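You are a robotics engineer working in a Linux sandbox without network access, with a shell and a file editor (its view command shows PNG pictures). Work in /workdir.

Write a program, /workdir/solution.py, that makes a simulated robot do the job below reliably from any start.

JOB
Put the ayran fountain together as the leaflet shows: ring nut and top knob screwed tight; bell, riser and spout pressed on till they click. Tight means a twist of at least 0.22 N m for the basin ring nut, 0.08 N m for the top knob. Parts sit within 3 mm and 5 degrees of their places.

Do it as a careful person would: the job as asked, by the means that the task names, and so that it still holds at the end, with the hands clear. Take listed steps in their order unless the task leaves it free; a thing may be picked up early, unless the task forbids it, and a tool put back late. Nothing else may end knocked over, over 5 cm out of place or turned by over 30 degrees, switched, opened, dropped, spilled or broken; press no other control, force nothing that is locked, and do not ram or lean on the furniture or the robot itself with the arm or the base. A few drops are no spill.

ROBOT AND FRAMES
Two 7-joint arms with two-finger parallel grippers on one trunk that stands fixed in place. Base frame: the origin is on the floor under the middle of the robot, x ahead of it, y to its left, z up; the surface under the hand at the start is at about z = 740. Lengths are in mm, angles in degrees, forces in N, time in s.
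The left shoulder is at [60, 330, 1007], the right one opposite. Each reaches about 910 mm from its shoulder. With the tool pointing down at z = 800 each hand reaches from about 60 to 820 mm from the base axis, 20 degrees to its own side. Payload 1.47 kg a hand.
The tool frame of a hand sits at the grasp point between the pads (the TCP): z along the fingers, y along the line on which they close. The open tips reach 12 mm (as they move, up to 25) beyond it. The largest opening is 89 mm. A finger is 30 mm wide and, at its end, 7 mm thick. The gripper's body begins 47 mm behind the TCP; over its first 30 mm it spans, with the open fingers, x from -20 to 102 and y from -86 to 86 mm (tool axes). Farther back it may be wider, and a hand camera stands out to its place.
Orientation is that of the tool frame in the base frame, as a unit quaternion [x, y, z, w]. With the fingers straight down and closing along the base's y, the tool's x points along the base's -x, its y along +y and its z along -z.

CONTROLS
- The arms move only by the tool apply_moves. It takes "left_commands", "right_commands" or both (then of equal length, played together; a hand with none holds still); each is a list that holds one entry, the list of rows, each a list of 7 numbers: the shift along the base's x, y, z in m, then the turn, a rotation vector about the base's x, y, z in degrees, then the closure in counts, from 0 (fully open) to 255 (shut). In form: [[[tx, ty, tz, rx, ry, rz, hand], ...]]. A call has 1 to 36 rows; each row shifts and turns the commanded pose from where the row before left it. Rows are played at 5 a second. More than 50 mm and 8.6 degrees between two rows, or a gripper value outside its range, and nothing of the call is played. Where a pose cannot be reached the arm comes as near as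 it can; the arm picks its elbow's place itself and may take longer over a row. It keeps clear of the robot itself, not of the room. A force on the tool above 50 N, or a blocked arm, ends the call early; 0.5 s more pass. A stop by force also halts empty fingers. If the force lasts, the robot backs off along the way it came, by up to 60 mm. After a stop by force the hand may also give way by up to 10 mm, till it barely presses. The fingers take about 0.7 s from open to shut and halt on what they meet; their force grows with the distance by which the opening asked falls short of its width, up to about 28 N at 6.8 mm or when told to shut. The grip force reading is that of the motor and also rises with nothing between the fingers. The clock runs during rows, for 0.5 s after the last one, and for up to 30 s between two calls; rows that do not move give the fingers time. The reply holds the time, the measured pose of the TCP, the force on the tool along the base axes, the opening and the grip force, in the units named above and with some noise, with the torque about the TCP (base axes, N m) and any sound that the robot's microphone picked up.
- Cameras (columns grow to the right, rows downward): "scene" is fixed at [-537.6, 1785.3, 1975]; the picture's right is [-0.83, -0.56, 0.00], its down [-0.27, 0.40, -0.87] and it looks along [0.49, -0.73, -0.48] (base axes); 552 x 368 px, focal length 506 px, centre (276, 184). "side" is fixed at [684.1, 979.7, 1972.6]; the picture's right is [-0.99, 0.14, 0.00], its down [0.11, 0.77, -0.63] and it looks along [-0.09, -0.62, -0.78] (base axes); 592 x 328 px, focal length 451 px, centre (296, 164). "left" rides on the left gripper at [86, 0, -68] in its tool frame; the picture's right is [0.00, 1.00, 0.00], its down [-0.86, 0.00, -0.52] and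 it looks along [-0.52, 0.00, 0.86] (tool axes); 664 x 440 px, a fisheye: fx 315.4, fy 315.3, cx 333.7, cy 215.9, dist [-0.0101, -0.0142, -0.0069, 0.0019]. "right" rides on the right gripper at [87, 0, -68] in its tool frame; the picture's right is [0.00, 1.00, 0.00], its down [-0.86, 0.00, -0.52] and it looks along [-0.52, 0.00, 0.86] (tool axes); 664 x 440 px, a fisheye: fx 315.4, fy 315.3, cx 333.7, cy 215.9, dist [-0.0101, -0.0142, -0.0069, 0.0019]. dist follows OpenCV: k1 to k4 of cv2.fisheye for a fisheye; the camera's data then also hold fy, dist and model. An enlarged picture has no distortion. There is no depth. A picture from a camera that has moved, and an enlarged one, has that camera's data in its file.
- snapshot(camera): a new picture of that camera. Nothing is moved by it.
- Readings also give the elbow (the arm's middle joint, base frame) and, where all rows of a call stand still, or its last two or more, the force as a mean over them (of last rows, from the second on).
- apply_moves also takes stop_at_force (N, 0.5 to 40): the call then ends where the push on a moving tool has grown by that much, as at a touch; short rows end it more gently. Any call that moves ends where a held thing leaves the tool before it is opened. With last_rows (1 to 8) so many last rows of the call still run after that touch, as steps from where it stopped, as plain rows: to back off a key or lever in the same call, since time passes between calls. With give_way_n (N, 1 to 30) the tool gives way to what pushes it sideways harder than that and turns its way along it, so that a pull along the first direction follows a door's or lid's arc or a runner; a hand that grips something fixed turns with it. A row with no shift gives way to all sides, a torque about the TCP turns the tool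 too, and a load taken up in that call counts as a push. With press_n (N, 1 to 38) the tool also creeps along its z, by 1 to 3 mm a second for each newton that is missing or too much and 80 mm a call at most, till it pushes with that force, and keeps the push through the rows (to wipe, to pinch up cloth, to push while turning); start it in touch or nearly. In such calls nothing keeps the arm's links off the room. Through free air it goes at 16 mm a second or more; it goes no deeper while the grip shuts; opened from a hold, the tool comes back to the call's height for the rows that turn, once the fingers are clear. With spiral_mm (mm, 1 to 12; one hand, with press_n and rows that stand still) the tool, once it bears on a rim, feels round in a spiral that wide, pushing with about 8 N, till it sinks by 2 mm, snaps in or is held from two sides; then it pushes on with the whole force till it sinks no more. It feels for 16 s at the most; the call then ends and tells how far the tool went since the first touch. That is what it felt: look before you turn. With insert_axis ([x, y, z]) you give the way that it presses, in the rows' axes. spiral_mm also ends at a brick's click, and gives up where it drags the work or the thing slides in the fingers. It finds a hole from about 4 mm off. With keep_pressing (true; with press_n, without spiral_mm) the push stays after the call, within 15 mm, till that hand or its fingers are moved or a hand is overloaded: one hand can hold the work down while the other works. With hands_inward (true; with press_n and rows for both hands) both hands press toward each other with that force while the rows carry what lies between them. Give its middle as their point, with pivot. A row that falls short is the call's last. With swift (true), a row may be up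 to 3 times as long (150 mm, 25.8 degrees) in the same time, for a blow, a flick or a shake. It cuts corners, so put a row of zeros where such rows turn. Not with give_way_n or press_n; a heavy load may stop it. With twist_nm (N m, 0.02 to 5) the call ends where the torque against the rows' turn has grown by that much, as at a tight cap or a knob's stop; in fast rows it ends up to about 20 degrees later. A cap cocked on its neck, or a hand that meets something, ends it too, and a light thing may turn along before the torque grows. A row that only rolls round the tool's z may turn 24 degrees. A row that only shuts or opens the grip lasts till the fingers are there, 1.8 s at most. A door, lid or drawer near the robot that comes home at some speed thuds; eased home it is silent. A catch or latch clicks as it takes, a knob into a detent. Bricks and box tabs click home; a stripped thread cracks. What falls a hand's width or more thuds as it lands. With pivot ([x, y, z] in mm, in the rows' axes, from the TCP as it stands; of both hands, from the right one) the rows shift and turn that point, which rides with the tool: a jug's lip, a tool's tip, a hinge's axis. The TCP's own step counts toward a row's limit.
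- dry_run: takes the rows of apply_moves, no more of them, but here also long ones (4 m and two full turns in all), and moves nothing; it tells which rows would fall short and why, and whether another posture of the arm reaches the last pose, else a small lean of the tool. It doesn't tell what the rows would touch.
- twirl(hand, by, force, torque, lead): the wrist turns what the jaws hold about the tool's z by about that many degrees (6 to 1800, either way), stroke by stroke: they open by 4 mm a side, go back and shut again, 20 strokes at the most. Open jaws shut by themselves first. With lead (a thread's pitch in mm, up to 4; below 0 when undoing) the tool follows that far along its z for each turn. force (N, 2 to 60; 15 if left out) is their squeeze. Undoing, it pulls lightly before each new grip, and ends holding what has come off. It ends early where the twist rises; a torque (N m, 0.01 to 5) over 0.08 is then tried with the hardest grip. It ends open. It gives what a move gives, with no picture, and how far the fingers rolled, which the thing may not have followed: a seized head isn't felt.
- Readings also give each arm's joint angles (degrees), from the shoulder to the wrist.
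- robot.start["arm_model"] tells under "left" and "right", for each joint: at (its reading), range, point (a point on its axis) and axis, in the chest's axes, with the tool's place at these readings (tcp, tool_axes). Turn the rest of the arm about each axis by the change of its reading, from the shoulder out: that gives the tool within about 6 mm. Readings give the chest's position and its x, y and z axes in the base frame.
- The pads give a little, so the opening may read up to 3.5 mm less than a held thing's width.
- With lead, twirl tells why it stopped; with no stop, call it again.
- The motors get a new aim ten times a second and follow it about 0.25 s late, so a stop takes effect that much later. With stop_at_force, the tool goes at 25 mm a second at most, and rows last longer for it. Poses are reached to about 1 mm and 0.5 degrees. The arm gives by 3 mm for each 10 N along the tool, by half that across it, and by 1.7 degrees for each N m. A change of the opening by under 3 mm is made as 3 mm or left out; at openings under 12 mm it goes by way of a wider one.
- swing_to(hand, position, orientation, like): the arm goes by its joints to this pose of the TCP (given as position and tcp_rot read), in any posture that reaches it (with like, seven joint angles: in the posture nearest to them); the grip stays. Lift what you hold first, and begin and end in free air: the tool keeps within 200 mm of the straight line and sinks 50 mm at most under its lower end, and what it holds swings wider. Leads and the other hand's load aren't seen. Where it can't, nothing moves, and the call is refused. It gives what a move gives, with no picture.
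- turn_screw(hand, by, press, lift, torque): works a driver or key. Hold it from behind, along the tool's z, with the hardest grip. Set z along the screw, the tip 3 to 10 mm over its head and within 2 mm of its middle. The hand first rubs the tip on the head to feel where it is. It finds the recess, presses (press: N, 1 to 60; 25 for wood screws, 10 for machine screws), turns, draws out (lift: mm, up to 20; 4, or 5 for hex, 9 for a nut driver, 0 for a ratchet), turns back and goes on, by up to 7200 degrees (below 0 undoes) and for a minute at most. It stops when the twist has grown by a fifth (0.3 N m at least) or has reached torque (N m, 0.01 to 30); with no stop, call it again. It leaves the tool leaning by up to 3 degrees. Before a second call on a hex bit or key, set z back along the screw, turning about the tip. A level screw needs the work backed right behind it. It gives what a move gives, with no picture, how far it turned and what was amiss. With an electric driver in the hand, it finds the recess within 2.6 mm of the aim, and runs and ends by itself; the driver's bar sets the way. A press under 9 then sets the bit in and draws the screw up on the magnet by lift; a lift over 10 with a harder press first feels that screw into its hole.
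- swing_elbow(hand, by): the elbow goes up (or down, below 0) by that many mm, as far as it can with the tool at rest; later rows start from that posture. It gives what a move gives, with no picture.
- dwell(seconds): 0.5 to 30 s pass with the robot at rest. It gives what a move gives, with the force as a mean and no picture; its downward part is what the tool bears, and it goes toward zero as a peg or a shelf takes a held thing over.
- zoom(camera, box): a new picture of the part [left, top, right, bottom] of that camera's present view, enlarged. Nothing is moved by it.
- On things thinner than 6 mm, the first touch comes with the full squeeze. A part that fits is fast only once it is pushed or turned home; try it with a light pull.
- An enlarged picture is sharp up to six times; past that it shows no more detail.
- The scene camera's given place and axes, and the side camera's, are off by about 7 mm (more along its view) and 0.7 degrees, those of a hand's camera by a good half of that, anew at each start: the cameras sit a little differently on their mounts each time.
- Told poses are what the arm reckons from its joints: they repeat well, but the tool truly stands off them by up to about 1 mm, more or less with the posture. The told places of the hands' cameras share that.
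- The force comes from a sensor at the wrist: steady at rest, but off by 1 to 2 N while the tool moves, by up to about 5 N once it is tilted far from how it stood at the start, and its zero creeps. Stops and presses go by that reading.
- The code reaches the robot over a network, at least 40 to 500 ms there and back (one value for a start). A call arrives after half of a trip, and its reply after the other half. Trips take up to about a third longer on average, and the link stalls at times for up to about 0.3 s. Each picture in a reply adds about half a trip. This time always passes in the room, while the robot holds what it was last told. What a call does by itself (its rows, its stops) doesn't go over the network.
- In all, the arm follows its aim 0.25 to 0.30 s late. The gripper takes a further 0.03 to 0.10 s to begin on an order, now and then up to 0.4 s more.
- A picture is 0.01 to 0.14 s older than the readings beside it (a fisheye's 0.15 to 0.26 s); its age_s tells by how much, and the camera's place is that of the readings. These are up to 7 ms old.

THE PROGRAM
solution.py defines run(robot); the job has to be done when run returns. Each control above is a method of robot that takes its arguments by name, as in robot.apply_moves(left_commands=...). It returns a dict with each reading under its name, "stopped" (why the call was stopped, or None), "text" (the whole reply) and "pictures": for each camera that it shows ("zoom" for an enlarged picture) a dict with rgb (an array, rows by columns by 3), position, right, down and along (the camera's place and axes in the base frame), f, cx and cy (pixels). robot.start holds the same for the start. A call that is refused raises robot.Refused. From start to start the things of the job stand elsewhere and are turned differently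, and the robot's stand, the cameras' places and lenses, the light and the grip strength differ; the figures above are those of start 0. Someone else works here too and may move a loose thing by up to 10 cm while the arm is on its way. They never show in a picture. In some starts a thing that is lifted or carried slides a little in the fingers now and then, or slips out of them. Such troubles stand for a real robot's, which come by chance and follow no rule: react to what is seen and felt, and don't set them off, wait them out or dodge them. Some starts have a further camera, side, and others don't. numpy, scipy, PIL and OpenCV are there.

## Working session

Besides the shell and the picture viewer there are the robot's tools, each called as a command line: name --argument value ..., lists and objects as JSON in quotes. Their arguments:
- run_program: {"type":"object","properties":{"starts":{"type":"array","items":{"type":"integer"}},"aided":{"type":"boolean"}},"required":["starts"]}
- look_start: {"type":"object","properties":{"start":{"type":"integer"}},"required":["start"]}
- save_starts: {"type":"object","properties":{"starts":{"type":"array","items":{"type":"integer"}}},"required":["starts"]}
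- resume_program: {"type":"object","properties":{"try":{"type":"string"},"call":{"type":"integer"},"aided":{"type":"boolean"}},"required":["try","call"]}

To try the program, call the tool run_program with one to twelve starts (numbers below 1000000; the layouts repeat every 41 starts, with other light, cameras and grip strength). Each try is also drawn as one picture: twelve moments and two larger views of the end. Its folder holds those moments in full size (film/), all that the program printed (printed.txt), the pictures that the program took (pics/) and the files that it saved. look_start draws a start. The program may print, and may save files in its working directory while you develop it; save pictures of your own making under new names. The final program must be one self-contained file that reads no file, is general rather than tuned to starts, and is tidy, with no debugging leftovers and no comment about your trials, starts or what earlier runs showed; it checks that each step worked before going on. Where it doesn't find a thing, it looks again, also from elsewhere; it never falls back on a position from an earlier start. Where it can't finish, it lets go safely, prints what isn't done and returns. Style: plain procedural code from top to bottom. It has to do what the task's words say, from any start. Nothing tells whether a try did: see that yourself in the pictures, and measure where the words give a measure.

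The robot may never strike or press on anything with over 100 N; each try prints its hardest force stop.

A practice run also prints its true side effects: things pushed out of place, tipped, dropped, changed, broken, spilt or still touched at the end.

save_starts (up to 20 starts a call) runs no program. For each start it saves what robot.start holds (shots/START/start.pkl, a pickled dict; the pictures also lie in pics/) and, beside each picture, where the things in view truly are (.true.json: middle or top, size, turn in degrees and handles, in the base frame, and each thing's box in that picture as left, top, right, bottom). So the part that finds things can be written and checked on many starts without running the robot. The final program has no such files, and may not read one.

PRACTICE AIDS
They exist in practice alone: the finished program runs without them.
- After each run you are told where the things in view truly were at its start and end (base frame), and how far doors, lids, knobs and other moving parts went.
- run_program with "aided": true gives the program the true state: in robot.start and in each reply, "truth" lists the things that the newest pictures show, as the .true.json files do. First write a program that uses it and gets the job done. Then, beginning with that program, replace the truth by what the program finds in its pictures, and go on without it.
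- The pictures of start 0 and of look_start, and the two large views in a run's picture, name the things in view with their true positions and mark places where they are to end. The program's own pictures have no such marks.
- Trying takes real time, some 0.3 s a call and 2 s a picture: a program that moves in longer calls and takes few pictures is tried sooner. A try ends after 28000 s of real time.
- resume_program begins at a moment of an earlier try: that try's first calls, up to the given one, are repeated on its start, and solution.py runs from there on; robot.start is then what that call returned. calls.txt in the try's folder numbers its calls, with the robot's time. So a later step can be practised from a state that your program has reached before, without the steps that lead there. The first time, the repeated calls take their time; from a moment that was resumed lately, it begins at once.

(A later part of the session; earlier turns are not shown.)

```bash
cd /workdir && cat src/80_build.py; cat tools/dev.py; cat tools/lg.sh
```

```text
# ------------------------------------------------------------------ building
def look_at_host(name):
    """Measure the part that takes the held one, and with it where the fountain stands."""
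    host = THINGS[name]["host"]
    near_top = np.linalg.norm(cloud(host) - Z * height(host), axis=1) < (200 if name in ("gasket", "basin") else 50)
    view = picture_of(BUILDER, carry(job.at[host], cloud(host)[near_top]), 10,
                      [(name, load_pose(BUILDER))] + all_but(host))
    score, found = locate(view, model_of(host), [job.at[host]], np.eye(3), 7, (2, 2, 0.5, 0, 0, 2), 0.7)
    if score < FAIR:
        raise Trouble("the %s is not where it was" % host)
    move_fountain(found[:3, 3])


def look_at_shaft():
    """Measure how the square shaft is turned, and with it the base."""
    base = job.at["base"]
    park(HELPER)
    travel(BUILDER, rolled(BUILDER, base[:3, 3] + 150 * Z, -Z, 0))
    view = picture_of(BUILDER, carry(base, [82 * Z, 96 * Z]), 12)
    guesses = [base @ turn(Z, yaw) for yaw in range(-45, 45, 5)]
    score, found = locate(view, dict(model_of("shaft"), profile=[]), guesses, np.eye(3), 3, (1, 1, 0.3, 0, 0, 3), 0.3)
    if score < FAIR:
        raise Trouble("the shaft cannot be made out")
    job.at["base"] = pose(base[:3, 3], found[:3, :3])


def seating_turn(name):
    """The turn about the fountain's axis at which the arm can best set the part in its place."""
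    hold, points = job.held[BUILDER].hold, surroundings(job.at, job.built)
    options = []
    for yaw in range(0, 360, 90 if name == "impeller" else 15):
        low = seat(name, job.at["base"]) @ turn(Z, yaw) @ inverse(hold)
        high = shifted(low, Z * (THINGS[name]["entry"] + 30))
        cost = (25 * max(strain(BUILDER, low), strain(BUILDER, high)) ** 2 + 0.03 * abs(roll_of(BUILDER, low))
                + 3 * max(0, 20 - room(BUILDER, low, width(BUILDER), points)))
        options.append((-cost, turn(Z, yaw)))
    return best_of(options)[1]


def line_up(name):
    """Bring the held part over its place till it nearly meets the fountain; returns that place."""
    spin, entry = seating_turn(name), THINGS[name]["entry"]
    aside = {"basin": 140, "dish": 50}.get(name, 25)
    hover = shifted(seat(name, job.at["base"]) @ spin, Z * (entry + 38)) @ inverse(job.held[BUILDER].hold)
    travel(BUILDER, raised(BUILDER, shifted(hover, -aside * hover[:3, 0]), 0))
    if not look_in_hand(BUILDER):
        raise Trouble("the %s does not sit in the fingers as it should" % name)
    look_at_host(name)
    place = seat(name, job.at["base"]) @ spin
    goal = place @ inverse(job.held[BUILDER].hold)
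    line(BUILDER, shifted(goal, Z * (entry + 25)), step=12)
    line(BUILDER, shifted(goal, Z * (entry + 4)), step=5, rest=2, stop_at_force=5)
    settle(BUILDER, shifted(goal, Z * (entry + 4)))
    check_load(BUILDER)
    return place


def above(place):
    """How far the held part is above its place."""
    return load_pose(BUILDER)[2, 3] - place[2, 3]


def lower(name, place):
    """Lower the held part till it just bears; tells whether it went on that far."""
    bearing = THINGS[name].get("thread", (1.7 * ("clicks" in THINGS[name]),))[0]
    depth = max(0, above(place) - bearing + 0.7)
    count = int(depth / 1.5) + 1
    play(BUILDER, [[0, 0, -depth / count / 1000, 0, 0, 0]] * count, 2, stop_at_force=9 if name == "basin" else 5)
    return above(place) < bearing + 2


def relax():
    """Bring the commanded pose, which a push has led deeper, back to the tool."""
    swing(BUILDER, tool(BUILDER), joints(BUILDER))


def press(push, **options):
    play(BUILDER, [], 8, press_n=push, insert_axis=[0, 0, -1], **options)
    relax()


def set_on(name):
    """Set the held part on the fountain, feeling for the way in where it catches; returns its place."""
    for feeling in [dict(give_way_n=1.5), dict(spiral_mm=3)] * 2:
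        place = line_up(name)
        if lower(name, place):
            return place
        press(8, **feeling)
        if lower(name, place):
            return place
        lift(BUILDER, THINGS[name]["entry"] + 20 - above(place))
    raise Trouble("the %s does not go on" % name)


def snap_back():
    """Try a column that may be loose with a light pull; if it comes along, push it straight home."""
    start, idle = tool(BUILDER), force(BUILDER)
    line(BUILDER, shifted(start, 7 * Z), step=1, rest=2, stop_at_force=6.5)
    if apart(tool(BUILDER), start) < 2:
        job.loose = 0
    for _ in range(45):
        push = force(BUILDER) - idle
        if not job.loose or push[2] > 36:
            break
        sideways = 0.7 * ((start - tool(BUILDER))[:3, 3] + push / SWAY)[:2]
        play(BUILDER, [[*sideways / 1000, -0.0015, *0.5 * turn_between(tool(BUILDER), start)]], 3)
    relax()


def grip_stud(place):
    """The spout would slide through the pads, so the fingers go up to its stud and press on its top."""
    set_opening(BUILDER, THINGS["spout"]["grip"][0] + 10)
    goal = aimed(carry(place, Z * (29.5 + tip(6))), -Z, tool(BUILDER)[:3, 0])
    line(BUILDER, goal, step=8, rest=2)
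    settle(BUILDER, goal)
    set_opening(BUILDER, 0)


def press_home():
    """Press harder and harder till the part clicks; tells whether the whole column is then fast."""
    job.loose += 1
    for push in (20, 26, 33):
        if job.loose:
            press(push, give_way_n=1.5)
    for _ in range(2):
        if job.loose:
            snap_back()
    return not job.loose


def screw_nut(place):
    """Screw the ring nut tight; fingers in which it has slid first take a new grip round the thread."""
    thickness, low, _ = THINGS["ring nut"]["grip"]
    length, twist = THINGS["ring nut"]["thread"]
    grip = aimed(carry(place, Z * (length + low + 2.2 + tip(thickness))), -Z, tool(BUILDER)[:3, 0])
    if apart(tool(BUILDER), grip) > 1.5 or angle(tool(BUILDER)[:3, 2], -Z) > 1.5:
        set_opening(BUILDER, thickness + 8)
        line(BUILDER, grip, step=3, rest=2)
        settle(BUILDER, grip)
    for _ in range(6):
        if "torque asked for" in call("twirl", hand=BUILDER, by=1800, force=20, torque=twist, lead=1)["text"]:
            return True
    return False


def roll_wrist(position, roll, swivel=0):
    """Turn the builder's last joint alone; rows would stir the whole arm, and a jolt springs the bell off."""
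    like = np.add([*joints(BUILDER)[:6], roll], (0, 0, swivel, 0, 0, 0, 0))
    swing(BUILDER, aimed(position, -Z, (tool(BUILDER) @ turn(Z, joints(BUILDER)[6] - roll))[:3, 0]), like)


def grip_knob(position, roll):
    """Take a new grip on the knob; returns the position with the knob's axis as the shutting pads felt it."""
    thickness = THINGS["knob"]["grip"][0]
    set_opening(BUILDER, thickness + 11)
    for swivel, tolerance in zip((0, 8, -8, 8, -8, 8, -8), np.arange(0.6, 1.5, 0.12)):
        roll_wrist(position, roll, swivel)
        along, across, _ = carry(inverse(tool(BUILDER)), position)
        if abs(along) + np.hypot(along, across) < tolerance:
            break
    call("dwell", seconds=0.8)
    idle, closing = force(BUILDER), tool(BUILDER)[:3, 1]
    set_opening(BUILDER, thickness)
    set_opening(BUILDER, 0)
    call("dwell", seconds=0.8)
    return position + closing * ((force(BUILDER) - idle) @ closing / SWAY - across)


def screw_knob(place):
    """Run the knob down its thread stroke by stroke, then twist it on till it is tight."""
    position = carry(place, Z * (6.5 + tip(THINGS["knob"]["grip"][0])))
    for roll in (150, 60):
        position = grip_knob(position, roll)
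    for strokes in (8, 2, 2):
        for _ in range(strokes):
            grip_knob(position, 150)
            roll_wrist(position - 0.8 * Z, -150)
            if job.loose:
                snap_back()
        grip_knob(position, 150)
        if "torque grew" in play(BUILDER, [[0, 0, 0, 0, 0, -4]] * 6, twist_nm=THINGS["knob"]["thread"][1])["text"]:
            return True
    return False


def fasten(name, place):
    """Screw or press the part home if it needs that; tells whether it is fast."""
    if name == "ring nut":
        return screw_nut(place)
    if name == "knob":
        return screw_knob(place) and not job.loose
    if name == "spout":
        grip_stud(place)
    return "clicks" not in THINGS[name] or press_home()


def check_seat(name, place):
    """Look at the part that was just let go; it has to sit level and all the way down."""
    view = picture_of(BUILDER, carry(place, cloud(name)), 10, all_but(name))
    guesses = [shifted(place, z * Z) for z in np.arange(-1, THINGS[name]["entry"] + 5)]
    score, found = locate(view, model_of(name), guesses, np.eye(3), 0, (0.3, 0.3, 2, 1.5, 1.5, 3), 0.25)
    if score < FAIR:
        del job.at[name]
        raise Trouble("the %s is not on the fountain" % name)
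    if apart(found, place) > 2.8 or angle(found[:3, 2], Z) > 4.5:
        job.at[name] = pose(found[:3, 3], place[:3, :3])
        raise Trouble("the %s does not sit in its place" % name)


def mount(name):
    if name not in job.at:
        raise Trouble("the %s is nowhere to be seen" % name)
    if name == "impeller" and not is_on(name):
        look_at_shaft()
    if is_on(name) and "thread" in THINGS[name]:
        pick(BUILDER, name, False)
        place = seat(name, job.at["base"])
    else:
        fetch(name)
        place = set_on(name)
    try:
        fast = fasten(name, place)
    finally:
        let_go(BUILDER, place)
    check_seat(name, place)
    if not fast:
        raise Trouble("the %s is not fast" % name)
    job.built.append(name)


def lay_out():
    """Bring the base and the parts to where the builder can work with them."""
    job.site = choose_site()
    for name in ORDER:
        if name in job.at and name not in job.built:
            make_handy(name)
    if apart(job.site, job.at["base"]) > 1:
        slide_base()


def free_hands():
    """Put down whatever is held and take both hands, open, out of the way."""
    for hand in (BUILDER, HELPER):
        if hand in job.held:
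            set_down(hand)
        park(hand)
        set_opening(hand, OPEN)


def build():
    free_hands()
    survey()
    lay_out()
    for name in ORDER[len(job.built) - 1:]:
        mount(name)


def persist(work, tries):
    """Do the work, beginning anew from how things then stand whenever a step goes wrong."""
    for _ in range(tries):
        try:
            return work()
        except (Trouble, job.robot.Refused) as trouble:
            print("Starting over:", trouble)


def run(robot):
    begin(robot)
    for hand in (BUILDER, HELPER):
        if calibrate(hand) < SURE:
            swing_over(hand, 580, 330)
            calibrate(hand)
    persist(build, 10)
    persist(free_hands, 4)
    missing = [name for name in ORDER if name not in job.built]
    print("Not mounted: " + ", ".join(missing) if missing else "The fountain is put together.")


# ---- dev harness
import pickle, os, sys, time
NAMES={"base":"fountain base","gasket":"basin gasket","basin":"copper basin","ring nut":"basin ring nut","impeller":"pump impeller","bell":"pump bell","riser":"riser tube","dish":"foam dish","spout":"twin spout","knob":"top knob","stand":"tube stand","leaflet":"leaflet"}
DEV=SimpleNamespace(n=0,truth={},pic=0,log=None,verbose=True,keep=False)
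def log(*a):
    if DEV.log is None: DEV.log=open('log.txt','w')
    print(*a,file=DEV.log,flush=True)
def eat(r):
    tr=r.get('truth')
    if isinstance(tr,dict): tr=tr.get('things',tr)
    for t in tr or []: DEV.truth[t['name']]=t
_call=call
def call(control,**a):
    r=_call(control,**a); DEV.n+=1; eat(r)
    if control not in('zoom','snapshot'):
        h=a.get('hand') or ('left' if 'left_commands' in a else 'right')
        opts={k:v for k,v in a.items() if not k.endswith('commands') and k not in('hand','orientation','like','insert_axis')}
        if 'position' in opts: opts={'to':[round(x,1) for x in opts['position']]}
        extra=[l for l in r['text'].split('\n') if not l.startswith(('left_','right_','chest','time','left joints allow','right joints allow')) and l.strip()]
        if h+'_position' in r:
            log(DEV.n,'t%.0f'%r['time'],control[:5],h[0],opts or '',len(a[h+'_commands'][0]) if control=='apply_moves' else '',r[h+'_position'],'F',r[h+'_wrist_force'],'T',r[h+'_ft_torque'],'w',r[h+'_gripper_width'],'g',r[h+'_finger_force'],'J',[round(x) for x in r[h+'_joint angles']],'E',[round(x) for x in r[h+'_elbow']],'|',' / '.join(extra).replace('the force on the tool changed by as much as was asked','TOUCH').replace("; the commanded pose now lies on the row's line, as far along as the tool got",'').replace('; the commanded pose is now the measured one',''))
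        else: log(DEV.n,control,r['text'])
    return r
def overlay(view,model,frame,tag):
    im=view['rgb'].copy()
    try:
        p,_=outline(view,model,frame)
        for u,v in project(view,p): cv2.circle(im,(int(u*16),int(v*16)),20,(0,255,255),-1,cv2.LINE_AA,4)
    except Exception as e: log('overlay',e)
    cv2.putText(im,tag,(5,650),0,.7,(255,0,255),2)
    cv2.imwrite('o_%03d_%d.jpg'%(DEV.n,DEV.pic),im[...,::-1]); DEV.pic+=1
_locate=locate
def locate(view,model,guesses,*a,**k):
    s,f=_locate(view,model,guesses,*a,**k)
    name=[n for n,m in job.models.items() if m['solid'] is model['solid']]; who=sys._getframe(1).f_code.co_name
    if DEV.verbose and f is not None and (who!='scan' or sys._getframe(2).f_code.co_name=='find' and a[-1]<2):
        g=guesses[0] if who=='look_in_hand' else guesses[len(guesses)//2]
        ax=tool(sys._getframe(1).f_locals['hand'])[:3,:3] if who=='look_in_hand' else np.eye(3)
        log(DEV.n,'FIT',who,name,'%.2f'%s,'at',f[:3,3].round(1),'moved',((f[:3,3]-g[:3,3])@ax).round(1),(turn_between(g,f)@ax).round(1))
        pickle.dump(dict(view={k:v for k,v in view.items() if k not in('smooth','fields','rgb')},png=cv2.imencode('.png',view['rgb'])[1],name=name,who=who,found=f,guess=g,score=s),open('v_%03d_%d.pkl'%(DEV.n,DEV.pic),'wb')) if DEV.keep else 0
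        overlay(view,model,f,'%d %s %s %.2f'%(DEV.n,who,name,s))
    return s,f
def checkpoint(tag):
    log('== checkpoint',tag,'call',DEV.n)
    pickle.dump(({k:v for k,v in job.__dict__.items() if k!='robot'},DEV.n,DEV.truth),open('cp_%s.pkl'%tag.replace(' ','_'),'wb'))
def restore(robot,path):
    import glob; path=glob.glob('/workdir/runs/'+path)[0]
    d,DEV.n,DEV.truth=pickle.load(open(path,'rb')); job.__dict__.update(d); job.robot=robot; job.__dict__.setdefault("loose",0); job.models={}; job.clouds={}
    log('restored',path,DEV.n,job.reading['time'],robot.start.get('time'))
def seed_truth(robot,riser_heading):
    eat(robot.start)
    for n,tn in NAMES.items():
        if tn not in DEV.truth: continue
        t=DEV.truth[tn]; c=np.array(t['centre'],float)
        if n=='leaflet':
            F=pose([*c[:2],TABLE])@turn(Z,t['yaw']+90); job.at[n]=F@pose(-94*X); continue
        yaw={'spout':t['yaw']-90,'riser':riser_heading}.get(n,t['yaw'])
        job.at[n]=resting(n,np.r_[c[:2],TABLE],yaw,t['tilt']>45)
def true_of(n):
    eat(job.robot.snapshot(camera='scene')); DEV.n+=1
    t=DEV.truth[NAMES[n]]; log('TRUE',n,t['centre'],'yaw',t['yaw'],'tilt',t['tilt'],t['foot_top_z'])
def compare():
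    for n,F in job.at.items():
        t=DEV.truth.get(NAMES[n])
        if t and n!='leaflet':
            log('CMP',n,'err',(middle(n,F)-t['centre']).round(1),'lies' if lies(F) else '','yaw %.0f'%heading(F[:3,2] if lies(F) else F[:3,0]),'true',t['yaw'])
        else: log('CMP',n,F[:3,3].round(0),'yaw %.1f'%heading(F[:3,0]), t and (t['centre'],t['yaw']))
def _wrap(fname):
    f=globals()[fname]
    def g(*a,**k):
        log('>>',fname,*[x for x in a if isinstance(x,(str,bool))],'call',DEV.n)
        if fname in('mount','survey','lay_out'): checkpoint(fname+'_'+''.join(x for x in a if isinstance(x,str))+'_%d'%DEV.n)
        try: r=f(*a,**k)
        except Exception as e:
            if not getattr(e,'seen',0): e.seen=1; log('!!',fname,type(e).__name__,e)
            raise
        if fname=='survey': compare()
        if fname=='lay_out': log('SITE',job.site[:3,3].round(0),'yaw %.0f'%heading(job.at['base'][:3,0]))
        if fname=='look_at_shaft': log('SHAFT yaw %.1f'%heading(job.at['base'][:3,0]))
        if fname=='lower': log('ABOVE %.1f'%above(a[1]))
        return r
    globals()[fname]=g
for _n in 'survey lay_out mount relocate slide_base hand_over set_down pick free_hands look_at_shaft lower set_on check_seat screw_knob snap_back'.split(): _wrap(_n)
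DEV.keep=True
class TimeUp(BaseException): pass
_call2=call
def call(control,**a):
    if job.reading['time']>DEV.cap: raise TimeUp()
    return _call2(control,**a)
DEV.cap=2100
_run=run
def run(robot):
    try: _run(robot)
    except TimeUp: print('DEV TIME CAP',job.built)
_gk=grip_knob
def grip_knob(p,r):
    n=DEV.n; q=_gk(p,r); log('GRIP',r,'calls',DEV.n-n,'felt',(q-p).round(2)[:2],'tool',(tool(BUILDER)[:3,3]-p).round(2)[:2]); return q
#!/bin/bash
# lg.sh dir fromcall tocall [width]: compact log
d=$(ls -d /workdir/runs/*$1* | tail -1)
awk -v n=${2:-0} -v m=${3:-99999} '($1+0>=n){on=1} ($1+0>m){exit} on' $d/log.txt | grep -v '^CMP\|^== ' | sed -e "s/'stop_at_force'/saf/; s/, /,/g; s/  */ /g; s/ E \[[^]]*\]//; s/ apply / /; s/'//g; s/ | *$//" | if [ -z "$J" ]; then sed 's/ J \[[^]]*\]//'; else cat; fi | cut -c1-${4:-250}
```

```bash
cd /workdir && J=1 tools/lg.sh 041_start115 340 412 230
```

```text
340 FIT look_closely [knob] 0.88 at [441.4 9.1 740. ] moved [ 0.2 -0.4 -0. ] [ 0. -0. 0.]
341 t820 l 1 [440.9,9.4,827.4] F [0.5,1.0,1.0] T [-0.13,0.06,-0.01] w 42.8 g 0.1 J [24,17,16,121,-7,43,0]
342 t822 l 4 [440.9,9.3,795.1] F [-0.1,0.9,0.7] T [-0.12,-0.03,-0.01] w 42.8 g 0.1 J [25,21,15,122,-8,38,1]
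343 t824 l {saf: 6} 7 [441.6,9.0,767.3] F [0.4,0.6,0.0] T [-0.07,0.05,-0.01] w 42.8 g 0.1 J [26,25,14,122,-10,35,2]
344 t825 l 1 [441.5,8.8,767.4] F [0.6,0.4,0.5] T [-0.03,0.07,-0.01] w 22.0 g 27.3 J [26,24,14,122,-11,34,3]
345 t826 l 3 [441.5,8.8,767.4] F [0.5,0.4,0.4] T [-0.03,0.06,-0.01] w 22.0 g 28.0 J [26,24,14,122,-11,34,3]
346 t828 l 6 [441.6,8.9,812.1] F [-0.1,0.8,0.6] T [-0.12,-0.03,-0.01] w 22.0 g 28.3 J [25,19,16,121,-8,41,1]
>> set_on knob call 346
347 t832 l 16 [599.2,78.6,1026.9] F [-0.4,0.8,0.4] T [-0.11,-0.06,-0.01] w 22.0 g 28.0 J [17,24,11,75,-4,80,-6]
348 FIT look_in_hand [knob] 0.72 at [598.8 78.9 999.6] moved [-0.2 -0.2 -0.1] [ 0.1 0.2 -0. ]
348 FIT look_in_hand [knob] 0.72 at [598.9 78.8 999.6] moved [-0.2 -0.2 -0.1] [ 0.1 0.2 -0. ]
349 FIT look_at_host [spout] 0.82 at [619.5 64.4 925.6] moved [-0.1 -0.3 -0.4] [-0. -0. 0.4]
350 t835 l 4 [619.9,63.8,1014.1] F [-0.1,0.4,0.3] T [-0.05,-0.03,-0.01] w 22.0 g 27.5 J [19,31,10,68,-6,82,-6]
351 t837 l {saf: 5} 7 [619.7,64.4,993.2] F [0.2,0.8,0.2] T [-0.11,0.01,-0.01] w 22.0 g 28.1 J [18,30,10,72,-6,78,-6]
352 t838 l 3 [620.2,63.9,992.9] F [0.5,0.8,-0.1] T [-0.11,0.05,0.0] w 22.0 g 28.0 J [18,31,10,71,-6,79,-6]
>> lower knob call 352
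353 t841 l {saf: 5} 8 [619.9,64.0,985.1] F [-0.7,1.4,-0.6] T [-0.09,-0.02,0.0] w 22.0 g 27.9 J [18,31,10,72,-6,78,-6]
ABOVE 5.8
>> screw_knob call 353
354 t842 l 1 [620.0,64.0,985.2] F [0.1,0.9,0.8] T [-0.12,0.01,0.0] w 33.6 g 0.1 J [18,31,10,72,-6,78,-6]
355 t846 swing l {to: [619.5,64.4,983.5]} [619.5,63.8,983.4] F [0.1,0.3,0.7] T [-0.04,0.0,-0.01] w 33.6 g 0.1 J [20,30,8,73,-4,77,149]
356 t847 swing l {to: [619.5,64.4,983.5]} [619.7,64.0,983.0] F [0.2,1.2,0.8] T [-0.17,0.02,0.0] w 33.6 g 0.1 J [17,31,12,73,-6,77,151]
357 t848 swing l {to: [619.5,64.4,983.5]} [619.7,63.9,983.2] F [0.2,0.3,0.7] T [-0.02,0.02,-0.01] w 33.6 g 0.1 J [21,30,6,73,-3,77,149]
358 t849 swing l {to: [619.5,64.4,983.5]} [619.6,63.9,982.8] F [-0.1,0.7,0.6] T [-0.1,-0.03,0.0] w 33.6 g 0.1 J [18,30,10,73,-5,77,151]
359 t850 swing l {to: [619.5,64.4,983.5]} [619.9,64.3,983.5] F [0.5,0.6,1.0] T [-0.07,0.05,-0.01] w 33.6 g 0.1 J [22,30,5,73,-2,77,149]
360 t851 dwell r {seconds: 0.8} [300.1,-389.9,1080.0] F [1.0,0.8,-0.3] T [-0.11,0.14,0.0] w 33.6 g 0.0 J [0,-46,-9,135,-6,90,8]
361 t852 l 1 [619.6,63.9,983.2] F [-0.1,0.3,0.8] T [-0.07,0.04,-0.01] w 22.8 g 0.4 J [22,30,5,73,-2,77,149]
362 t854 l 1 [619.5,63.9,983.2] F [0.0,0.5,0.7] T [-0.07,0.0,-0.01] w 22.8 g 26.1 J [22,30,5,73,-2,77,149]
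363 t856 dwell r {seconds: 0.8} [300.1,-389.9,1080.0] F [1.1,0.9,-0.3] T [-0.14,0.16,0.0] w 33.6 g 0.0 J [0,-46,-9,135,-6,90,8]
GRIP 150 calls 10 felt [0.06 0.04] tool [ 0.08 -0.54]
364 t857 l 1 [619.5,63.8,983.2] F [0.2,0.6,0.9] T [-0.08,0.02,-0.01] w 33.6 g 0.0 J [22,30,5,73,-2,77,149]
365 t859 swing l {to: [619.6,64.5,983.5]} [620.2,63.8,983.5] F [-0.4,0.3,0.5] T [-0.04,-0.07,-0.01] w 33.6 g 0.1 J [21,30,6,73,-3,77,60]
366 t860 swing l {to: [619.6,64.5,983.5]} [619.8,63.6,983.2] F [0.0,0.4,0.9] T [-0.06,-0.01,-0.01] w 33.6 g 0.0 J [19,30,10,73,-5,77,61]
367 t861 swing l {to: [619.6,64.5,983.5]} [620.1,64.3,983.7] F [-0.1,0.6,0.4] T [-0.09,-0.03,0.0] w 33.6 g 0.2 J [21,30,6,73,-3,77,59]
368 t862 swing l {to: [619.6,64.5,983.5]} [619.9,63.9,983.2] F [-0.1,0.2,0.4] T [-0.03,-0.03,-0.01] w 33.6 g 0.1 J [19,30,10,73,-5,77,61]
369 t864 dwell r {seconds: 0.8} [300.1,-389.9,1080.0] F [1.1,0.9,-0.3] T [-0.13,0.16,-0.01] w 33.6 g 0.0 J [0,-46,-9,135,-6,90,8]
370 t865 l 1 [619.9,64.3,983.4] F [-0.6,1.1,0.6] T [-0.06,-0.03,-0.01] w 22.8 g 0.4 J [19,30,10,73,-5,77,61]
371 t866 l 1 [619.8,64.4,983.4] F [-0.5,0.9,0.7] T [-0.06,-0.03,-0.01] w 22.8 g 27.1 J [19,30,10,73,-5,77,61]
372 t867 dwell r {seconds: 0.8} [300.1,-389.9,1080.1] F [1.1,0.8,-0.4] T [-0.12,0.16,-0.01] w 33.6 g 0.0 J [0,-46,-9,135,-6,90,8]
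GRIP 60 calls 9 felt [ 0.16 -0.25] tool [ 0.22 -0.08]
373 t868 l 1 [619.8,64.4,983.4] F [-0.2,0.5,0.4] T [-0.06,-0.04,0.0] w 33.6 g 0.0 J [19,30,10,73,-5,77,61]
374 t871 swing l {to: [619.7,64.2,983.5]} [619.6,63.6,983.3] F [0.6,0.8,0.8] T [-0.11,0.07,-0.03] w 33.6 g 0.0 J [20,30,8,73,-4,77,150]
375 t872 swing l {to: [619.7,64.2,983.5]} [619.6,63.6,983.4] F [-0.2,1.6,1.0] T [-0.23,-0.07,0.0] w 33.6 g 0.0 J [16,31,13,73,-7,77,151]
376 t873 swing l {to: [619.7,64.2,983.5]} [620.1,64.1,983.7] F [-0.1,0.8,0.9] T [-0.12,-0.03,-0.01] w 33.6 g 0.1 J [20,30,7,73,-4,77,148]
377 t875 dwell r {seconds: 0.8} [300.1,-389.9,1080.0] F [1.1,0.9,-0.6] T [-0.14,0.16,-0.01] w 33.6 g 0.2 J [0,-46,-9,135,-6,90,8]
378 t876 l 1 [619.9,64.0,983.4] F [-0.4,0.8,1.1] T [-0.13,-0.02,-0.01] w 22.8 g 0.1 J [20,30,7,73,-4,77,148]
379 t877 l 1 [619.8,64.0,983.4] F [-0.6,0.8,1.1] T [-0.14,-0.05,-0.01] w 22.4 g 28.1 J [20,30,7,73,-4,77,148]
380 t878 dwell r {seconds: 0.8} [300.1,-389.9,1080.0] F [1.1,0.8,-0.5] T [-0.12,0.16,-0.01] w 33.6 g 0.0 J [0,-46,-9,135,-6,90,8]
GRIP 150 calls 8 felt [0.16 0.09] tool [ 0.06 -0.23]
381 t885 swing l {to: [619.7,64.2,982.7]} [620.2,64.2,982.4] F [-0.2,1.1,0.8] T [-0.11,-0.09,0.01] w 22.4 g 27.4 J [18,30,11,73,-6,77,-149] | heard: pop
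>> snap_back call 381
382 t888 l {saf: 6.5} 10 [619.5,63.9,989.9] F [-0.1,0.8,-2.6] T [-0.1,-0.03,-0.01] w 22.4 g 27.9 J [18,30,11,72,-6,78,-149]
383 t889 l 4 [620.9,64.3,988.2] F [-0.1,0.8,-2.4] T [-0.1,-0.04,-0.01] w 22.4 g 27.6 J [18,31,11,72,-6,78,-149]
384 t891 l 4 [619.8,63.6,987.1] F [0.6,0.6,-2.8] T [-0.07,0.07,0.0] w 22.4 g 27.4 J [18,30,11,73,-6,77,-149]
385 t892 l 4 [620.8,64.2,985.7] F [-0.2,0.8,-2.7] T [-0.11,0.02,-0.01] w 22.4 g 27.6 J [18,31,11,72,-6,77,-149]
386 t894 l 4 [620.2,63.9,984.3] F [0.2,0.8,-2.1] T [-0.09,0.03,-0.01] w 22.4 g 27.6 J [18,31,11,73,-6,77,-149]
387 t895 l 4 [620.3,63.9,984.2] F [0.3,0.9,2.2] T [-0.07,0.08,-0.01] w 22.4 g 28.0 J [18,31,11,73,-6,77,-149]
388 t897 l 4 [620.2,63.9,984.2] F [0.4,1.0,4.1] T [-0.09,0.11,0.0] w 22.4 g 27.7 J [18,31,11,73,-6,77,-149]
389 t898 l 4 [620.4,63.8,984.1] F [-0.2,1.3,6.7] T [-0.04,0.12,-0.01] w 22.4 g 27.7 J [18,31,11,73,-6,77,-149]
390 t900 l 4 [620.2,64.3,984.1] F [-0.2,0.4,7.7] T [-0.03,0.06,0.0] w 22.4 g 27.9 J [18,30,11,73,-6,76,-149]
391 t901 l 4 [620.7,63.7,984.0] F [-0.5,1.0,10.1] T [0.0,0.07,0.0] w 22.4 g 27.8 J [18,30,11,73,-6,76,-149]
392 t903 l 4 [620.6,64.3,984.2] F [0.0,0.5,11.0] T [-0.11,-0.04,-0.01] w 22.4 g 28.3 J [18,30,11,73,-6,76,-149]
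393 t904 l 4 [620.5,64.0,984.2] F [0.0,0.7,11.8] T [-0.06,-0.03,-0.01] w 22.4 g 28.0 J [18,30,11,73,-6,76,-149]
394 t906 l 4 [620.3,63.7,984.0] F [-0.5,1.1,14.3] T [-0.08,-0.02,0.0] w 22.4 g 27.8 J [18,30,11,73,-6,76,-149]
395 t907 l 4 [620.2,63.6,983.9] F [-0.3,0.8,15.4] T [-0.1,-0.07,-0.01] w 22.4 g 28.5 J [18,31,11,73,-6,77,-149]
396 t909 l 4 [620.1,63.9,982.0] F [-1.7,2.0,16.8] T [-0.09,0.02,-0.01] w 22.4 g 27.1 J [18,31,11,73,-6,76,-149] | heard: snap
397 t910 swing l {to: [620.1,63.9,982.0]} [619.9,64.1,982.0] F [0.0,0.7,0.1] T [-0.14,-0.05,0.0] w 22.4 g 27.3 J [18,30,11,74,-6,76,-149]
398 t911 l 1 [620.6,63.2,982.0] F [-0.3,1.3,0.6] T [-0.19,-0.06,0.0] w 33.6 g 0.1 J [18,31,11,73,-6,77,-149]
399 t918 swing l {to: [619.7,64.2,983.5]} [619.1,64.4,983.6] F [-0.1,0.7,0.9] T [-0.1,-0.03,0.0] w 33.6 g 0.1 J [19,30,10,74,-5,77,150]
400 t918 swing l {to: [619.7,64.2,983.5]} [619.6,64.1,983.9] F [0.1,0.8,1.1] T [-0.11,0.0,0.0] w 33.6 g 0.0 J [16,31,13,73,-7,77,151]
401 t920 dwell r {seconds: 0.8} [300.0,-390.0,1080.0] F [1.2,1.0,-0.5] T [-0.15,0.17,0.0] w 33.6 g 0.1 J [0,-46,-9,135,-6,90,8]
402 t921 l 1 [619.5,64.3,983.7] F [-0.2,0.6,1.2] T [-0.1,-0.01,-0.01] w 22.4 g 0.0 J [16,31,13,73,-7,77,151]
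403 t922 l 1 [619.5,64.3,983.7] F [-0.2,0.6,1.4] T [-0.1,-0.01,0.0] w 22.4 g 28.3 J [16,31,13,73,-7,77,151]
404 t924 dwell r {seconds: 0.8} [300.1,-389.9,1080.0] F [1.1,1.0,-0.4] T [-0.14,0.17,0.0] w 33.6 g 0.2 J [0,-46,-9,135,-6,90,8]
GRIP 150 calls 7 felt [-0.27 -0.16] tool [-0.24 0.07]
405 t930 swing l {to: [619.7,64.2,982.7]} [619.7,64.4,982.4] F [-0.2,0.8,0.9] T [-0.05,-0.05,0.0] w 22.4 g 27.5 J [15,31,15,73,-8,77,-149] | heard: pop
>> snap_back call 405
406 t933 l {saf: 6.5} 10 [620.0,63.5,989.3] F [-0.1,0.9,-2.6] T [-0.11,-0.03,-0.01] w 22.4 g 27.6 J [15,31,15,72,-8,78,-149]
407 t935 l 4 [619.7,64.6,988.2] F [0.1,0.7,-2.6] T [-0.09,0.0,-0.01] w 22.4 g 28.4 J [15,31,15,72,-8,78,-149]
408 t936 l 4 [620.1,64.6,986.8] F [0.1,0.7,-2.9] T [-0.09,0.0,0.0] w 22.4 g 28.2 J [15,31,15,72,-8,78,-149]
409 t938 l 4 [619.8,64.4,985.6] F [0.0,1.1,-3.1] T [-0.15,-0.02,0.0] w 22.4 g 27.0 J [15,31,15,73,-8,78,-149]
410 t939 l 4 [619.9,64.5,984.0] F [0.1,1.0,-1.5] T [-0.13,0.0,0.0] w 22.4 g 27.6 J [15,31,15,73,-8,77,-149]
411 t941 l 4 [620.0,64.5,983.9] F [0.2,0.9,0.1] T [-0.12,0.03,-0.01] w 22.4 g 27.7 J [15,31,15,73,-8,77,-149]
412 t942 l 4 [619.4,64.2,983.9] F [0.2,1.5,3.5] T [-0.11,-0.04,0.0] w 22.4 g 28.0 J [15,31,15,73,-8,77,-149]
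```

```bash
cd /workdir && J=1 tools/lg.sh 041_start115 420 429 200; echo ...; J=1 tools/lg.sh 041_start115 447 470 200;  echo ...; tools/lg.sh 041_start115 470 560 120 | awk 'NR%3==0 || />>|!!|heard/' | head -70
```

```text
420 t954 l 4 [620.2,63.7,983.5] F [0.0,0.7,16.5] T [-0.08,0.03,-0.01] w 22.4 g 28.1 J [15,31,15,72,-8,77,-149]
421 t956 l 4 [619.9,64.1,982.2] F [-0.3,1.1,16.8] T [-0.1,0.03,0.0] w 22.4 g 28.4 J [15,31,15,73,-8,77,-149] | heard: snap
422 t957 swing l {to: [619.9,64.1,982.2]} [619.7,64.1,982.3] F [0.1,1.1,-0.3] T [-0.15,-0.15,-0.01] w 22.4 g 28.3 J [15,31,15,73,-8,77,-149]
423 t958 l 1 [619.7,63.6,982.0] F [-0.1,0.7,1.0] T [-0.11,-0.03,0.0] w 33.6 g 0.2 J [15,31,15,73,-8,77,-149]
424 t964 swing l {to: [619.7,64.2,983.5]} [619.3,64.1,983.9] F [0.1,1.1,0.8] T [-0.15,0.0,-0.02] w 33.6 g 0.0 J [17,30,12,74,-6,77,149]
425 t966 dwell r {seconds: 0.8} [300.1,-389.9,1080.0] F [1.3,0.6,-0.3] T [-0.09,0.19,0.0] w 33.6 g 0.0 J [0,-46,-9,135,-6,90,8]
426 t967 l 1 [619.3,64.2,983.8] F [0.1,1.0,1.0] T [-0.13,0.01,-0.01] w 22.4 g 0.0 J [17,30,12,74,-6,77,149]
427 t968 l 1 [619.4,64.2,983.8] F [0.1,1.1,0.8] T [-0.16,0.0,-0.01] w 22.0 g 28.0 J [17,30,12,74,-6,77,149]
428 t970 dwell r {seconds: 0.8} [300.1,-389.9,1080.0] F [1.3,0.6,-0.4] T [-0.09,0.19,0.0] w 33.6 g 0.0 J [0,-46,-9,135,-6,90,8]
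GRIP 150 calls 6 felt [-0.31 -0.18] tool [-0.34 -0.03]
429 t976 swing l {to: [619.7,64.2,982.7]} [620.0,64.4,982.5] F [-0.1,1.2,0.6] T [-0.08,-0.02,0.01] w 22.0 g 28.3 J [16,31,14,73,-8,77,-150] | heard: pop
>> snap_back call 429
...
447 t1009 swing l {to: [619.7,64.2,983.5]} [619.6,63.4,983.3] F [-0.2,0.6,0.7] T [-0.07,-0.06,0.0] w 33.6 g 0.1 J [17,31,12,73,-6,77,150]
448 t1010 swing l {to: [619.7,64.2,983.5]} [619.6,63.4,983.3] F [-0.1,0.6,0.9] T [-0.08,-0.02,0.0] w 33.6 g 0.1 J [17,31,12,73,-6,77,150]
449 t1011 swing l {to: [619.7,64.2,983.5]} [620.1,64.6,983.8] F [0.3,0.6,0.6] T [-0.07,0.03,0.0] w 33.6 g 0.0 J [20,30,8,73,-4,77,148]
450 t1012 dwell r {seconds: 0.8} [300.1,-389.9,1080.0] F [1.4,0.9,-0.6] T [-0.13,0.19,0.0] w 33.6 g 0.1 J [0,-46,-9,135,-6,90,8]
451 t1013 l 1 [619.8,64.2,983.4] F [-0.3,0.7,0.8] T [-0.12,-0.01,0.0] w 22.4 g 0.2 J [20,30,8,73,-4,77,148]
452 t1014 l 1 [619.7,64.1,983.4] F [-0.5,0.6,0.7] T [-0.12,-0.03,0.0] w 22.0 g 27.3 J [20,30,8,73,-4,77,148]
453 t1016 dwell r {seconds: 0.8} [300.0,-389.9,1080.0] F [1.4,0.9,-0.5] T [-0.13,0.2,0.0] w 33.6 g 0.0 J [0,-46,-9,135,-6,90,8]
GRIP 150 calls 8 felt [0.07 0.04] tool [-0.04 -0.13]
454 t1023 swing l {to: [619.7,64.2,982.7]} [619.7,63.8,982.4] F [0.0,0.6,0.7] T [-0.1,-0.01,0.02] w 22.0 g 28.3 J [18,31,11,73,-6,77,-149] | heard: pop
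>> snap_back call 454
455 t1024 l {saf: 6.5} 10 [619.8,64.0,983.9] F [-0.5,1.2,0.3] T [-0.15,-0.03,0.0] w 22.0 g 27.7 J [18,31,11,73,-6,77,-149] | stopped in row 5 (left hand): TOUCH
456 t1025 swing l {to: [619.8,64.0,983.9]} [619.7,64.1,983.9] F [-0.2,1.0,0.7] T [-0.13,-0.02,0.0] w 22.0 g 27.4 J [18,31,11,73,-6,77,-149]
457 t1026 l 1 [619.7,64.1,983.8] F [-0.3,1.0,0.4] T [-0.14,-0.06,-0.01] w 33.6 g 0.1 J [18,31,11,73,-6,77,-149]
458 t1033 swing l {to: [619.7,64.2,983.5]} [620.3,64.0,983.0] F [-0.1,0.7,0.4] T [-0.09,-0.03,0.0] w 33.6 g 0.0 J [18,31,10,73,-5,77,149]
459 t1034 swing l {to: [619.7,64.2,983.5]} [619.6,64.1,983.5] F [-0.1,0.8,0.9] T [-0.11,-0.04,-0.01] w 33.6 g 0.0 J [17,30,12,73,-6,77,151]
460 t1036 dwell r {seconds: 0.8} [300.0,-390.0,1080.0] F [1.5,0.6,-0.2] T [-0.09,0.21,0.0] w 33.6 g 0.1 J [0,-46,-9,135,-6,90,8]
461 t1037 l 1 [619.7,64.2,983.5] F [-0.2,0.7,0.8] T [-0.1,-0.04,0.0] w 22.4 g 0.6 J [17,30,12,73,-6,77,150]
462 t1038 l 1 [619.6,64.2,983.5] F [-0.2,0.8,0.9] T [-0.11,-0.04,0.0] w 22.4 g 28.3 J [17,30,12,73,-6,77,151]
463 t1039 dwell r {seconds: 0.8} [300.1,-389.9,1080.0] F [1.4,0.8,-0.3] T [-0.11,0.2,0.01] w 33.6 g 0.1 J [0,-46,-9,135,-6,90,8]
GRIP 150 calls 7 felt [-0.14 -0.08] tool [-0.14 -0.03]
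464 t1046 swing l {to: [619.7,64.2,982.7]} [619.6,64.3,983.1] F [0.1,0.8,0.5] T [-0.12,-0.02,-0.01] w 22.4 g 27.9 J [16,31,14,73,-8,77,-149]
465 t1047 l 1 [619.5,64.3,983.0] F [0.2,0.9,0.6] T [-0.12,0.02,0.0] w 33.6 g 0.1 J [16,31,14,73,-8,77,-149]
466 t1054 swing l {to: [619.7,64.2,983.5]} [620.2,63.7,983.7] F [0.0,0.9,0.1] T [-0.12,-0.02,0.0] w 33.6 g 0.0 J [17,31,12,73,-6,77,149]
467 t1055 swing l {to: [619.7,64.2,983.5]} [620.2,63.8,983.6] F [-0.2,0.8,0.0] T [-0.11,-0.05,0.0] w 33.6 g 0.0 J [17,31,12,73,-6,77,150]
468 t1056 swing l {to: [619.7,64.2,983.5]} [620.4,63.9,983.8] F [0.1,1.2,0.3] T [-0.17,0.01,0.0] w 33.6 g 0.0 J [19,30,9,73,-4,77,149]
469 t1057 swing l {to: [619.7,64.2,983.5]} [620.1,63.4,983.3] F [0.1,1.0,0.6] T [-0.13,-0.01,0.0] w 33.6 g 0.2 J [16,31,13,73,-7,77,151]
470 t1058 swing l {to: [619.7,64.2,983.5]} [619.7,64.1,984.0] F [0.3,0.7,0.3] T [-0.09,0.02,0.01] w 33.6 g 0.0 J [20,30,7,73,-4,77,148]
...
472 t1060 l 1 [619.7,64.1,983.9] F [0.1,0.8,0.3] T [-0.12,-0.01,0.0] w 22.4 g 0.1
GRIP 150 calls 10 felt [-0.03 -0.02] tool [-0.04 -0.13]
477 t1078 swing l {to: [619.7,64.2,983.5]} [620.1,64.4,983.4] F [0.0,1.0,0.6] T [-0.14,-0.01,0.01] w 33.6 g 0.0
480 t1081 l 1 [620.0,64.3,983.4] F [-0.3,1.1,0.8] T [-0.16,-0.06,0.0] w 22.4 g 28.1
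482 t1089 swing l {to: [619.7,64.2,982.7]} [619.8,64.2,983.0] F [0.6,1.1,0.5] T [-0.16,0.07,0.01] w 22.4 g 27.8
485 t1099 dwell r {seconds: 0.8} [300.1,-389.9,1080.0] F [1.4,0.7,-0.3] T [-0.1,0.21,0.01] w 33.6 g 0.0
488 t1102 dwell r {seconds: 0.8} [300.1,-389.9,1080.0] F [1.4,0.9,-0.2] T [-0.12,0.21,0.0] w 33.6 g 0.1
490 t1110 l 1 [619.5,63.8,983.3] F [0.1,1.1,0.1] T [-0.16,0.0,-0.01] w 33.6 g 0.1
493 t1120 l 1 [619.8,63.9,983.6] F [-0.8,1.0,0.4] T [-0.15,-0.12,0.0] w 22.8 g 0.2
GRIP 150 calls 6 felt [0. 0.] tool [ 0.06 -0.33]
498 t1126 swing l {to: [619.7,64.2,983.5]} [619.7,64.1,984.2] F [0.2,0.7,0.4] T [-0.09,0.0,0.01] w 33.6 g 0.0
501 t1131 l 1 [619.7,64.3,983.3] F [0.2,1.2,-0.2] T [-0.18,0.01,0.0] w 22.8 g 25.9
503 t1139 swing l {to: [619.7,64.2,982.7]} [619.6,64.0,982.9] F [-0.3,1.7,0.4] T [-0.19,-0.07,0.01] w 22.8 g 25.6
506 t1148 swing l {to: [619.7,64.2,983.5]} [619.9,64.5,983.6] F [0.3,0.7,0.5] T [-0.1,0.03,0.0] w 34.0 g 0.1
509 t1151 l 1 [619.8,64.5,983.7] F [0.3,0.7,0.4] T [-0.1,0.04,0.0] w 22.8 g 27.2
511 t1160 swing l {to: [619.7,64.2,982.7]} [619.5,64.2,983.2] F [0.3,1.0,0.7] T [-0.15,0.02,0.02] w 22.8 g 28.3
514 t1169 dwell r {seconds: 0.8} [300.1,-389.9,1080.0] F [1.4,1.3,-0.2] T [-0.18,0.21,0.01] w 33.6 g 0.1
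517 t1172 dwell r {seconds: 0.8} [300.1,-389.9,1080.0] F [1.4,1.2,-0.2] T [-0.17,0.22,0.01] w 33.6 g 0.1
519 t1176 l 1 [619.4,64.0,983.7] F [0.0,1.1,0.3] T [-0.16,-0.01,0.0] w 34.0 g 0.0
522 t1180 l 1 [619.6,64.3,983.6] F [0.2,1.0,0.2] T [-0.14,0.01,0.0] w 23.2 g 0.0
GRIP 150 calls 6 felt [-0.39 -0.22] tool [-0.14 0.07]
527 t1197 swing l {to: [619.7,64.2,983.5]} [620.3,63.6,983.8] F [0.1,1.3,0.1] T [-0.19,-0.01,0.0] w 34.0 g 0.1
530 t1200 swing l {to: [619.7,64.2,983.5]} [619.7,63.6,982.9] F [0.1,1.0,0.6] T [-0.15,0.0,0.0] w 34.0 g 0.0
533 t1203 l 1 [619.8,63.8,983.1] F [0.0,0.9,0.1] T [-0.13,-0.02,0.01] w 22.8 g 0.0
GRIP 150 calls 10 felt [-0.06 -0.03] tool [ 0.06 -0.43]
538 t1220 swing l {to: [619.7,64.2,983.5]} [619.7,64.4,983.8] F [0.5,1.0,0.7] T [-0.14,0.06,0.01] w 34.0 g 0.1
541 t1224 l 1 [620.0,63.6,983.6] F [0.4,1.1,0.7] T [-0.17,0.06,0.01] w 22.8 g 28.0
543 t1228 l {twist_nm: 0.12} 6 [619.9,63.8,983.6] F [0.0,0.7,0.9] T [-0.1,0.02,0.02] w 22.8 g 27.9
>> check_seat knob call 545
!! mount Trouble the knob is not fast
>> free_hands call 546
549 t1238 l 1 [300.0,390.3,1080.0] F [0.4,1.1,0.6] T [-0.16,0.03,0.0] w 88.8 g 0.0
>> survey call 550
551 t1242 swing r {to: [580.0,-330.0,1080.0]} [579.3,-330.5,1080.4] F [1.5,1.1,-0.3] T [-0.15,0.22,0.01] w 88.8 g 0.1
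555 FIT scan [basin] 0.50 at [618. 65.7 799.2] moved [-0.3 -0.5 0.2] [ 0. 0. -0.]
559 t1258 swing r {to: [300.0,-390.0,1080.0]} [299.6,-390.2,1080.0] F [1.3,0.9,-0.3] T [-0.13,0.2,0.01] w 88.8 g 0.1
```

```bash
cd /workdir && for s in 78 84 85; do echo "=== $s"; d=$(ls -d runs/041_start$s); grep -n '^!!\|heard\|^>> \(mount\|relocate\|survey\|slide\|hand_over\)' $d/log.txt | sed -e 's/ F \[.*|/ |/' | cut -c1-150 | head -75; done
```

```text
=== 78
8:>> survey call 6
48:>> relocate gasket call 33
70:>> relocate bell call 51
92:>> relocate riser call 69
114:>> relocate dish call 87
129:100 t198 apply r  35 [688.5, -231.9, 899.5] | heard: thud / stopped in row 8 (right hand): the held thing left the tool
130:!! set_down Trouble the dish slipped out of the fingers
136:>> survey call 104
175:>> relocate dish call 131
196:>> relocate knob call 148
210:!! relocate Trouble the knob slipped out of the fingers
216:>> survey call 164
256:>> relocate knob call 191
276:>> mount gasket call 206
304:>> mount basin call 226
332:>> mount ring nut call 246
362:>> mount impeller call 268
397:>> mount bell call 291
424:312 t762 apply l {'press_n': 20, 'give_way_n': 1.5} 8 [548.2, 105.1, 874.0] | heard: snap
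430:>> mount riser call 316
445:>> hand_over riser call 328
474:352 t846 apply l {'press_n': 20, 'give_way_n': 1.5} 8 [548.9, 104.3, 911.6] | heard: snap
480:>> mount dish call 356
511:>> mount spout call 379
526:>> hand_over spout call 391
527:392 t924 apply r  25 [412.1, -176.7, 862.1] | heard: thud / stopped in row 6 (right hand): the held thing left the tool
528:!! hand_over Trouble the spout slipped out of the fingers
534:>> survey call 396
575:>> mount spout call 427
582:!! pick Trouble the spout is not where it was
588:>> survey call 435
629:>> mount spout call 466
636:!! pick Trouble the spout is not where it was
642:>> survey call 474
675:>> mount spout call 494
683:!! pick Trouble the spout is not where it was
689:>> survey call 503
736:>> mount spout call 540
743:!! pick Trouble the spout is not where it was
749:>> survey call 548
795:>> mount spout call 584
802:!! pick Trouble the spout is not where it was
808:>> survey call 592
840:>> mount spout call 611
848:!! pick Trouble the spout is not where it was
854:>> survey call 620
886:>> mount spout call 639
894:!! pick Trouble the spout is not where it was
=== 84
10:>> survey call 8
52:>> relocate dish call 38
73:>> relocate knob call 55
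88:!! pick Trouble the fingers missed the knob
94:>> survey call 72
135:>> relocate knob call 101
149:!! pick Trouble the fingers missed the knob
155:>> survey call 117
197:>> relocate knob call 147
218:>> slide_base call 164
236:>> mount gasket call 179
265:>> mount basin call 200
293:>> mount ring nut call 220
306:230 t429 apply l  27 [485.7, 295.9, 939.5] | head pan, tilt: [2.9, 49.9] / heard: thud / stopped in row 13 (left hand): the held thing left the to
307:!! set_on Trouble the ring nut slipped out of the fingers
313:>> survey call 234
351:>> mount ring nut call 258
380:>> mount impeller call 279
412:>> mount bell call 301
439:322 t761 apply l {'press_n': 20, 'give_way_n': 1.5} 8 [630.6, 73.5, 874.4] | head pan, tilt: [2.9, 49.9] / heard: snap
445:>> mount riser call 326
460:>> hand_over riser call 338
494:367 t857 apply l {'press_n': 20, 'give_way_n': 1.5} 8 [630.9, 73.5, 909.2] | head pan, tilt: [2.9, 49.9] / heard: snap
500:>> mount dish call 371
527:>> mount spout call 390
542:>> hand_over spout call 402
581:436 t998 apply l {'press_n': 26, 'give_way_n': 1.5} 8 [631.1, 73.4, 975.7] | head pan, tilt: [2.9, 49.9] / heard: snap
587:>> mount knob call 440
603:>> hand_over knob call 453
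639:484 t1096 apply l  16 [461.6, 24.2, 904.3] | head pan, tilt: [2.9, 49.9] / heard: thud / stopped in row 6 (left hand): the held thing left the too
640:!! set_on Trouble the knob slipped out of the fingers
646:>> survey call 488
678:>> mount knob call 507
686:!! pick Trouble no room to take the knob
692:>> survey call 516
722:>> relocate knob call 534
729:!! pick Trouble the knob is not where it was
735:>> survey call 543
766:>> mount knob call 561
774:!! pick Trouble no room to take the knob
780:>> survey call 570
811:>> mount knob call 588
819:!! pick Trouble no room to take the knob
825:>> survey call 597
856:>> mount knob call 615
864:!! pick Trouble no room to take the knob
870:>> survey call 624
902:>> mount knob call 643
910:!! pick Trouble no room to take the knob
=== 85
9:>> survey call 7
48:>> relocate ring nut call 33
67:!! set_down Trouble the ring nut slipped out of the fingers
73:>> survey call 52
112:>> relocate riser call 78
134:>> mount gasket call 95
170:>> mount basin call 123
196:>> mount ring nut call 141
227:>> mount impeller call 164
244:176 t491 apply l  12 [403.0, 237.8, 1070.4] | heard: thud / stopped in row 12 (left hand): the held thing left the tool
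245:!! set_on Trouble the impeller slipped out of the fingers
250:>> survey call 179
294:>> mount impeller call 215
296:!! mount Trouble the impeller is nowhere to be seen
301:>> survey call 218
345:>> mount impeller call 254
347:!! mount Trouble the impeller is nowhere to be seen
352:>> survey call 257
396:>> mount impeller call 293
398:!! mount Trouble the impeller is nowhere to be seen
403:>> survey call 296
447:>> mount impeller call 332
449:!! mount Trouble the impeller is nowhere to be seen
454:>> survey call 335
498:>> mount impeller call 371
500:!! mount Trouble the impeller is nowhere to be seen
505:>> survey call 374
549:>> mount impeller call 410
551:!! mount Trouble the impeller is nowhere to be seen
556:>> survey call 413
600:>> mount impeller call 449
602:!! mount Trouble the impeller is nowhere to be seen
607:>> survey call 452
651:>> mount impeller call 488
653:!! mount Trouble the impeller is nowhere to be seen
```

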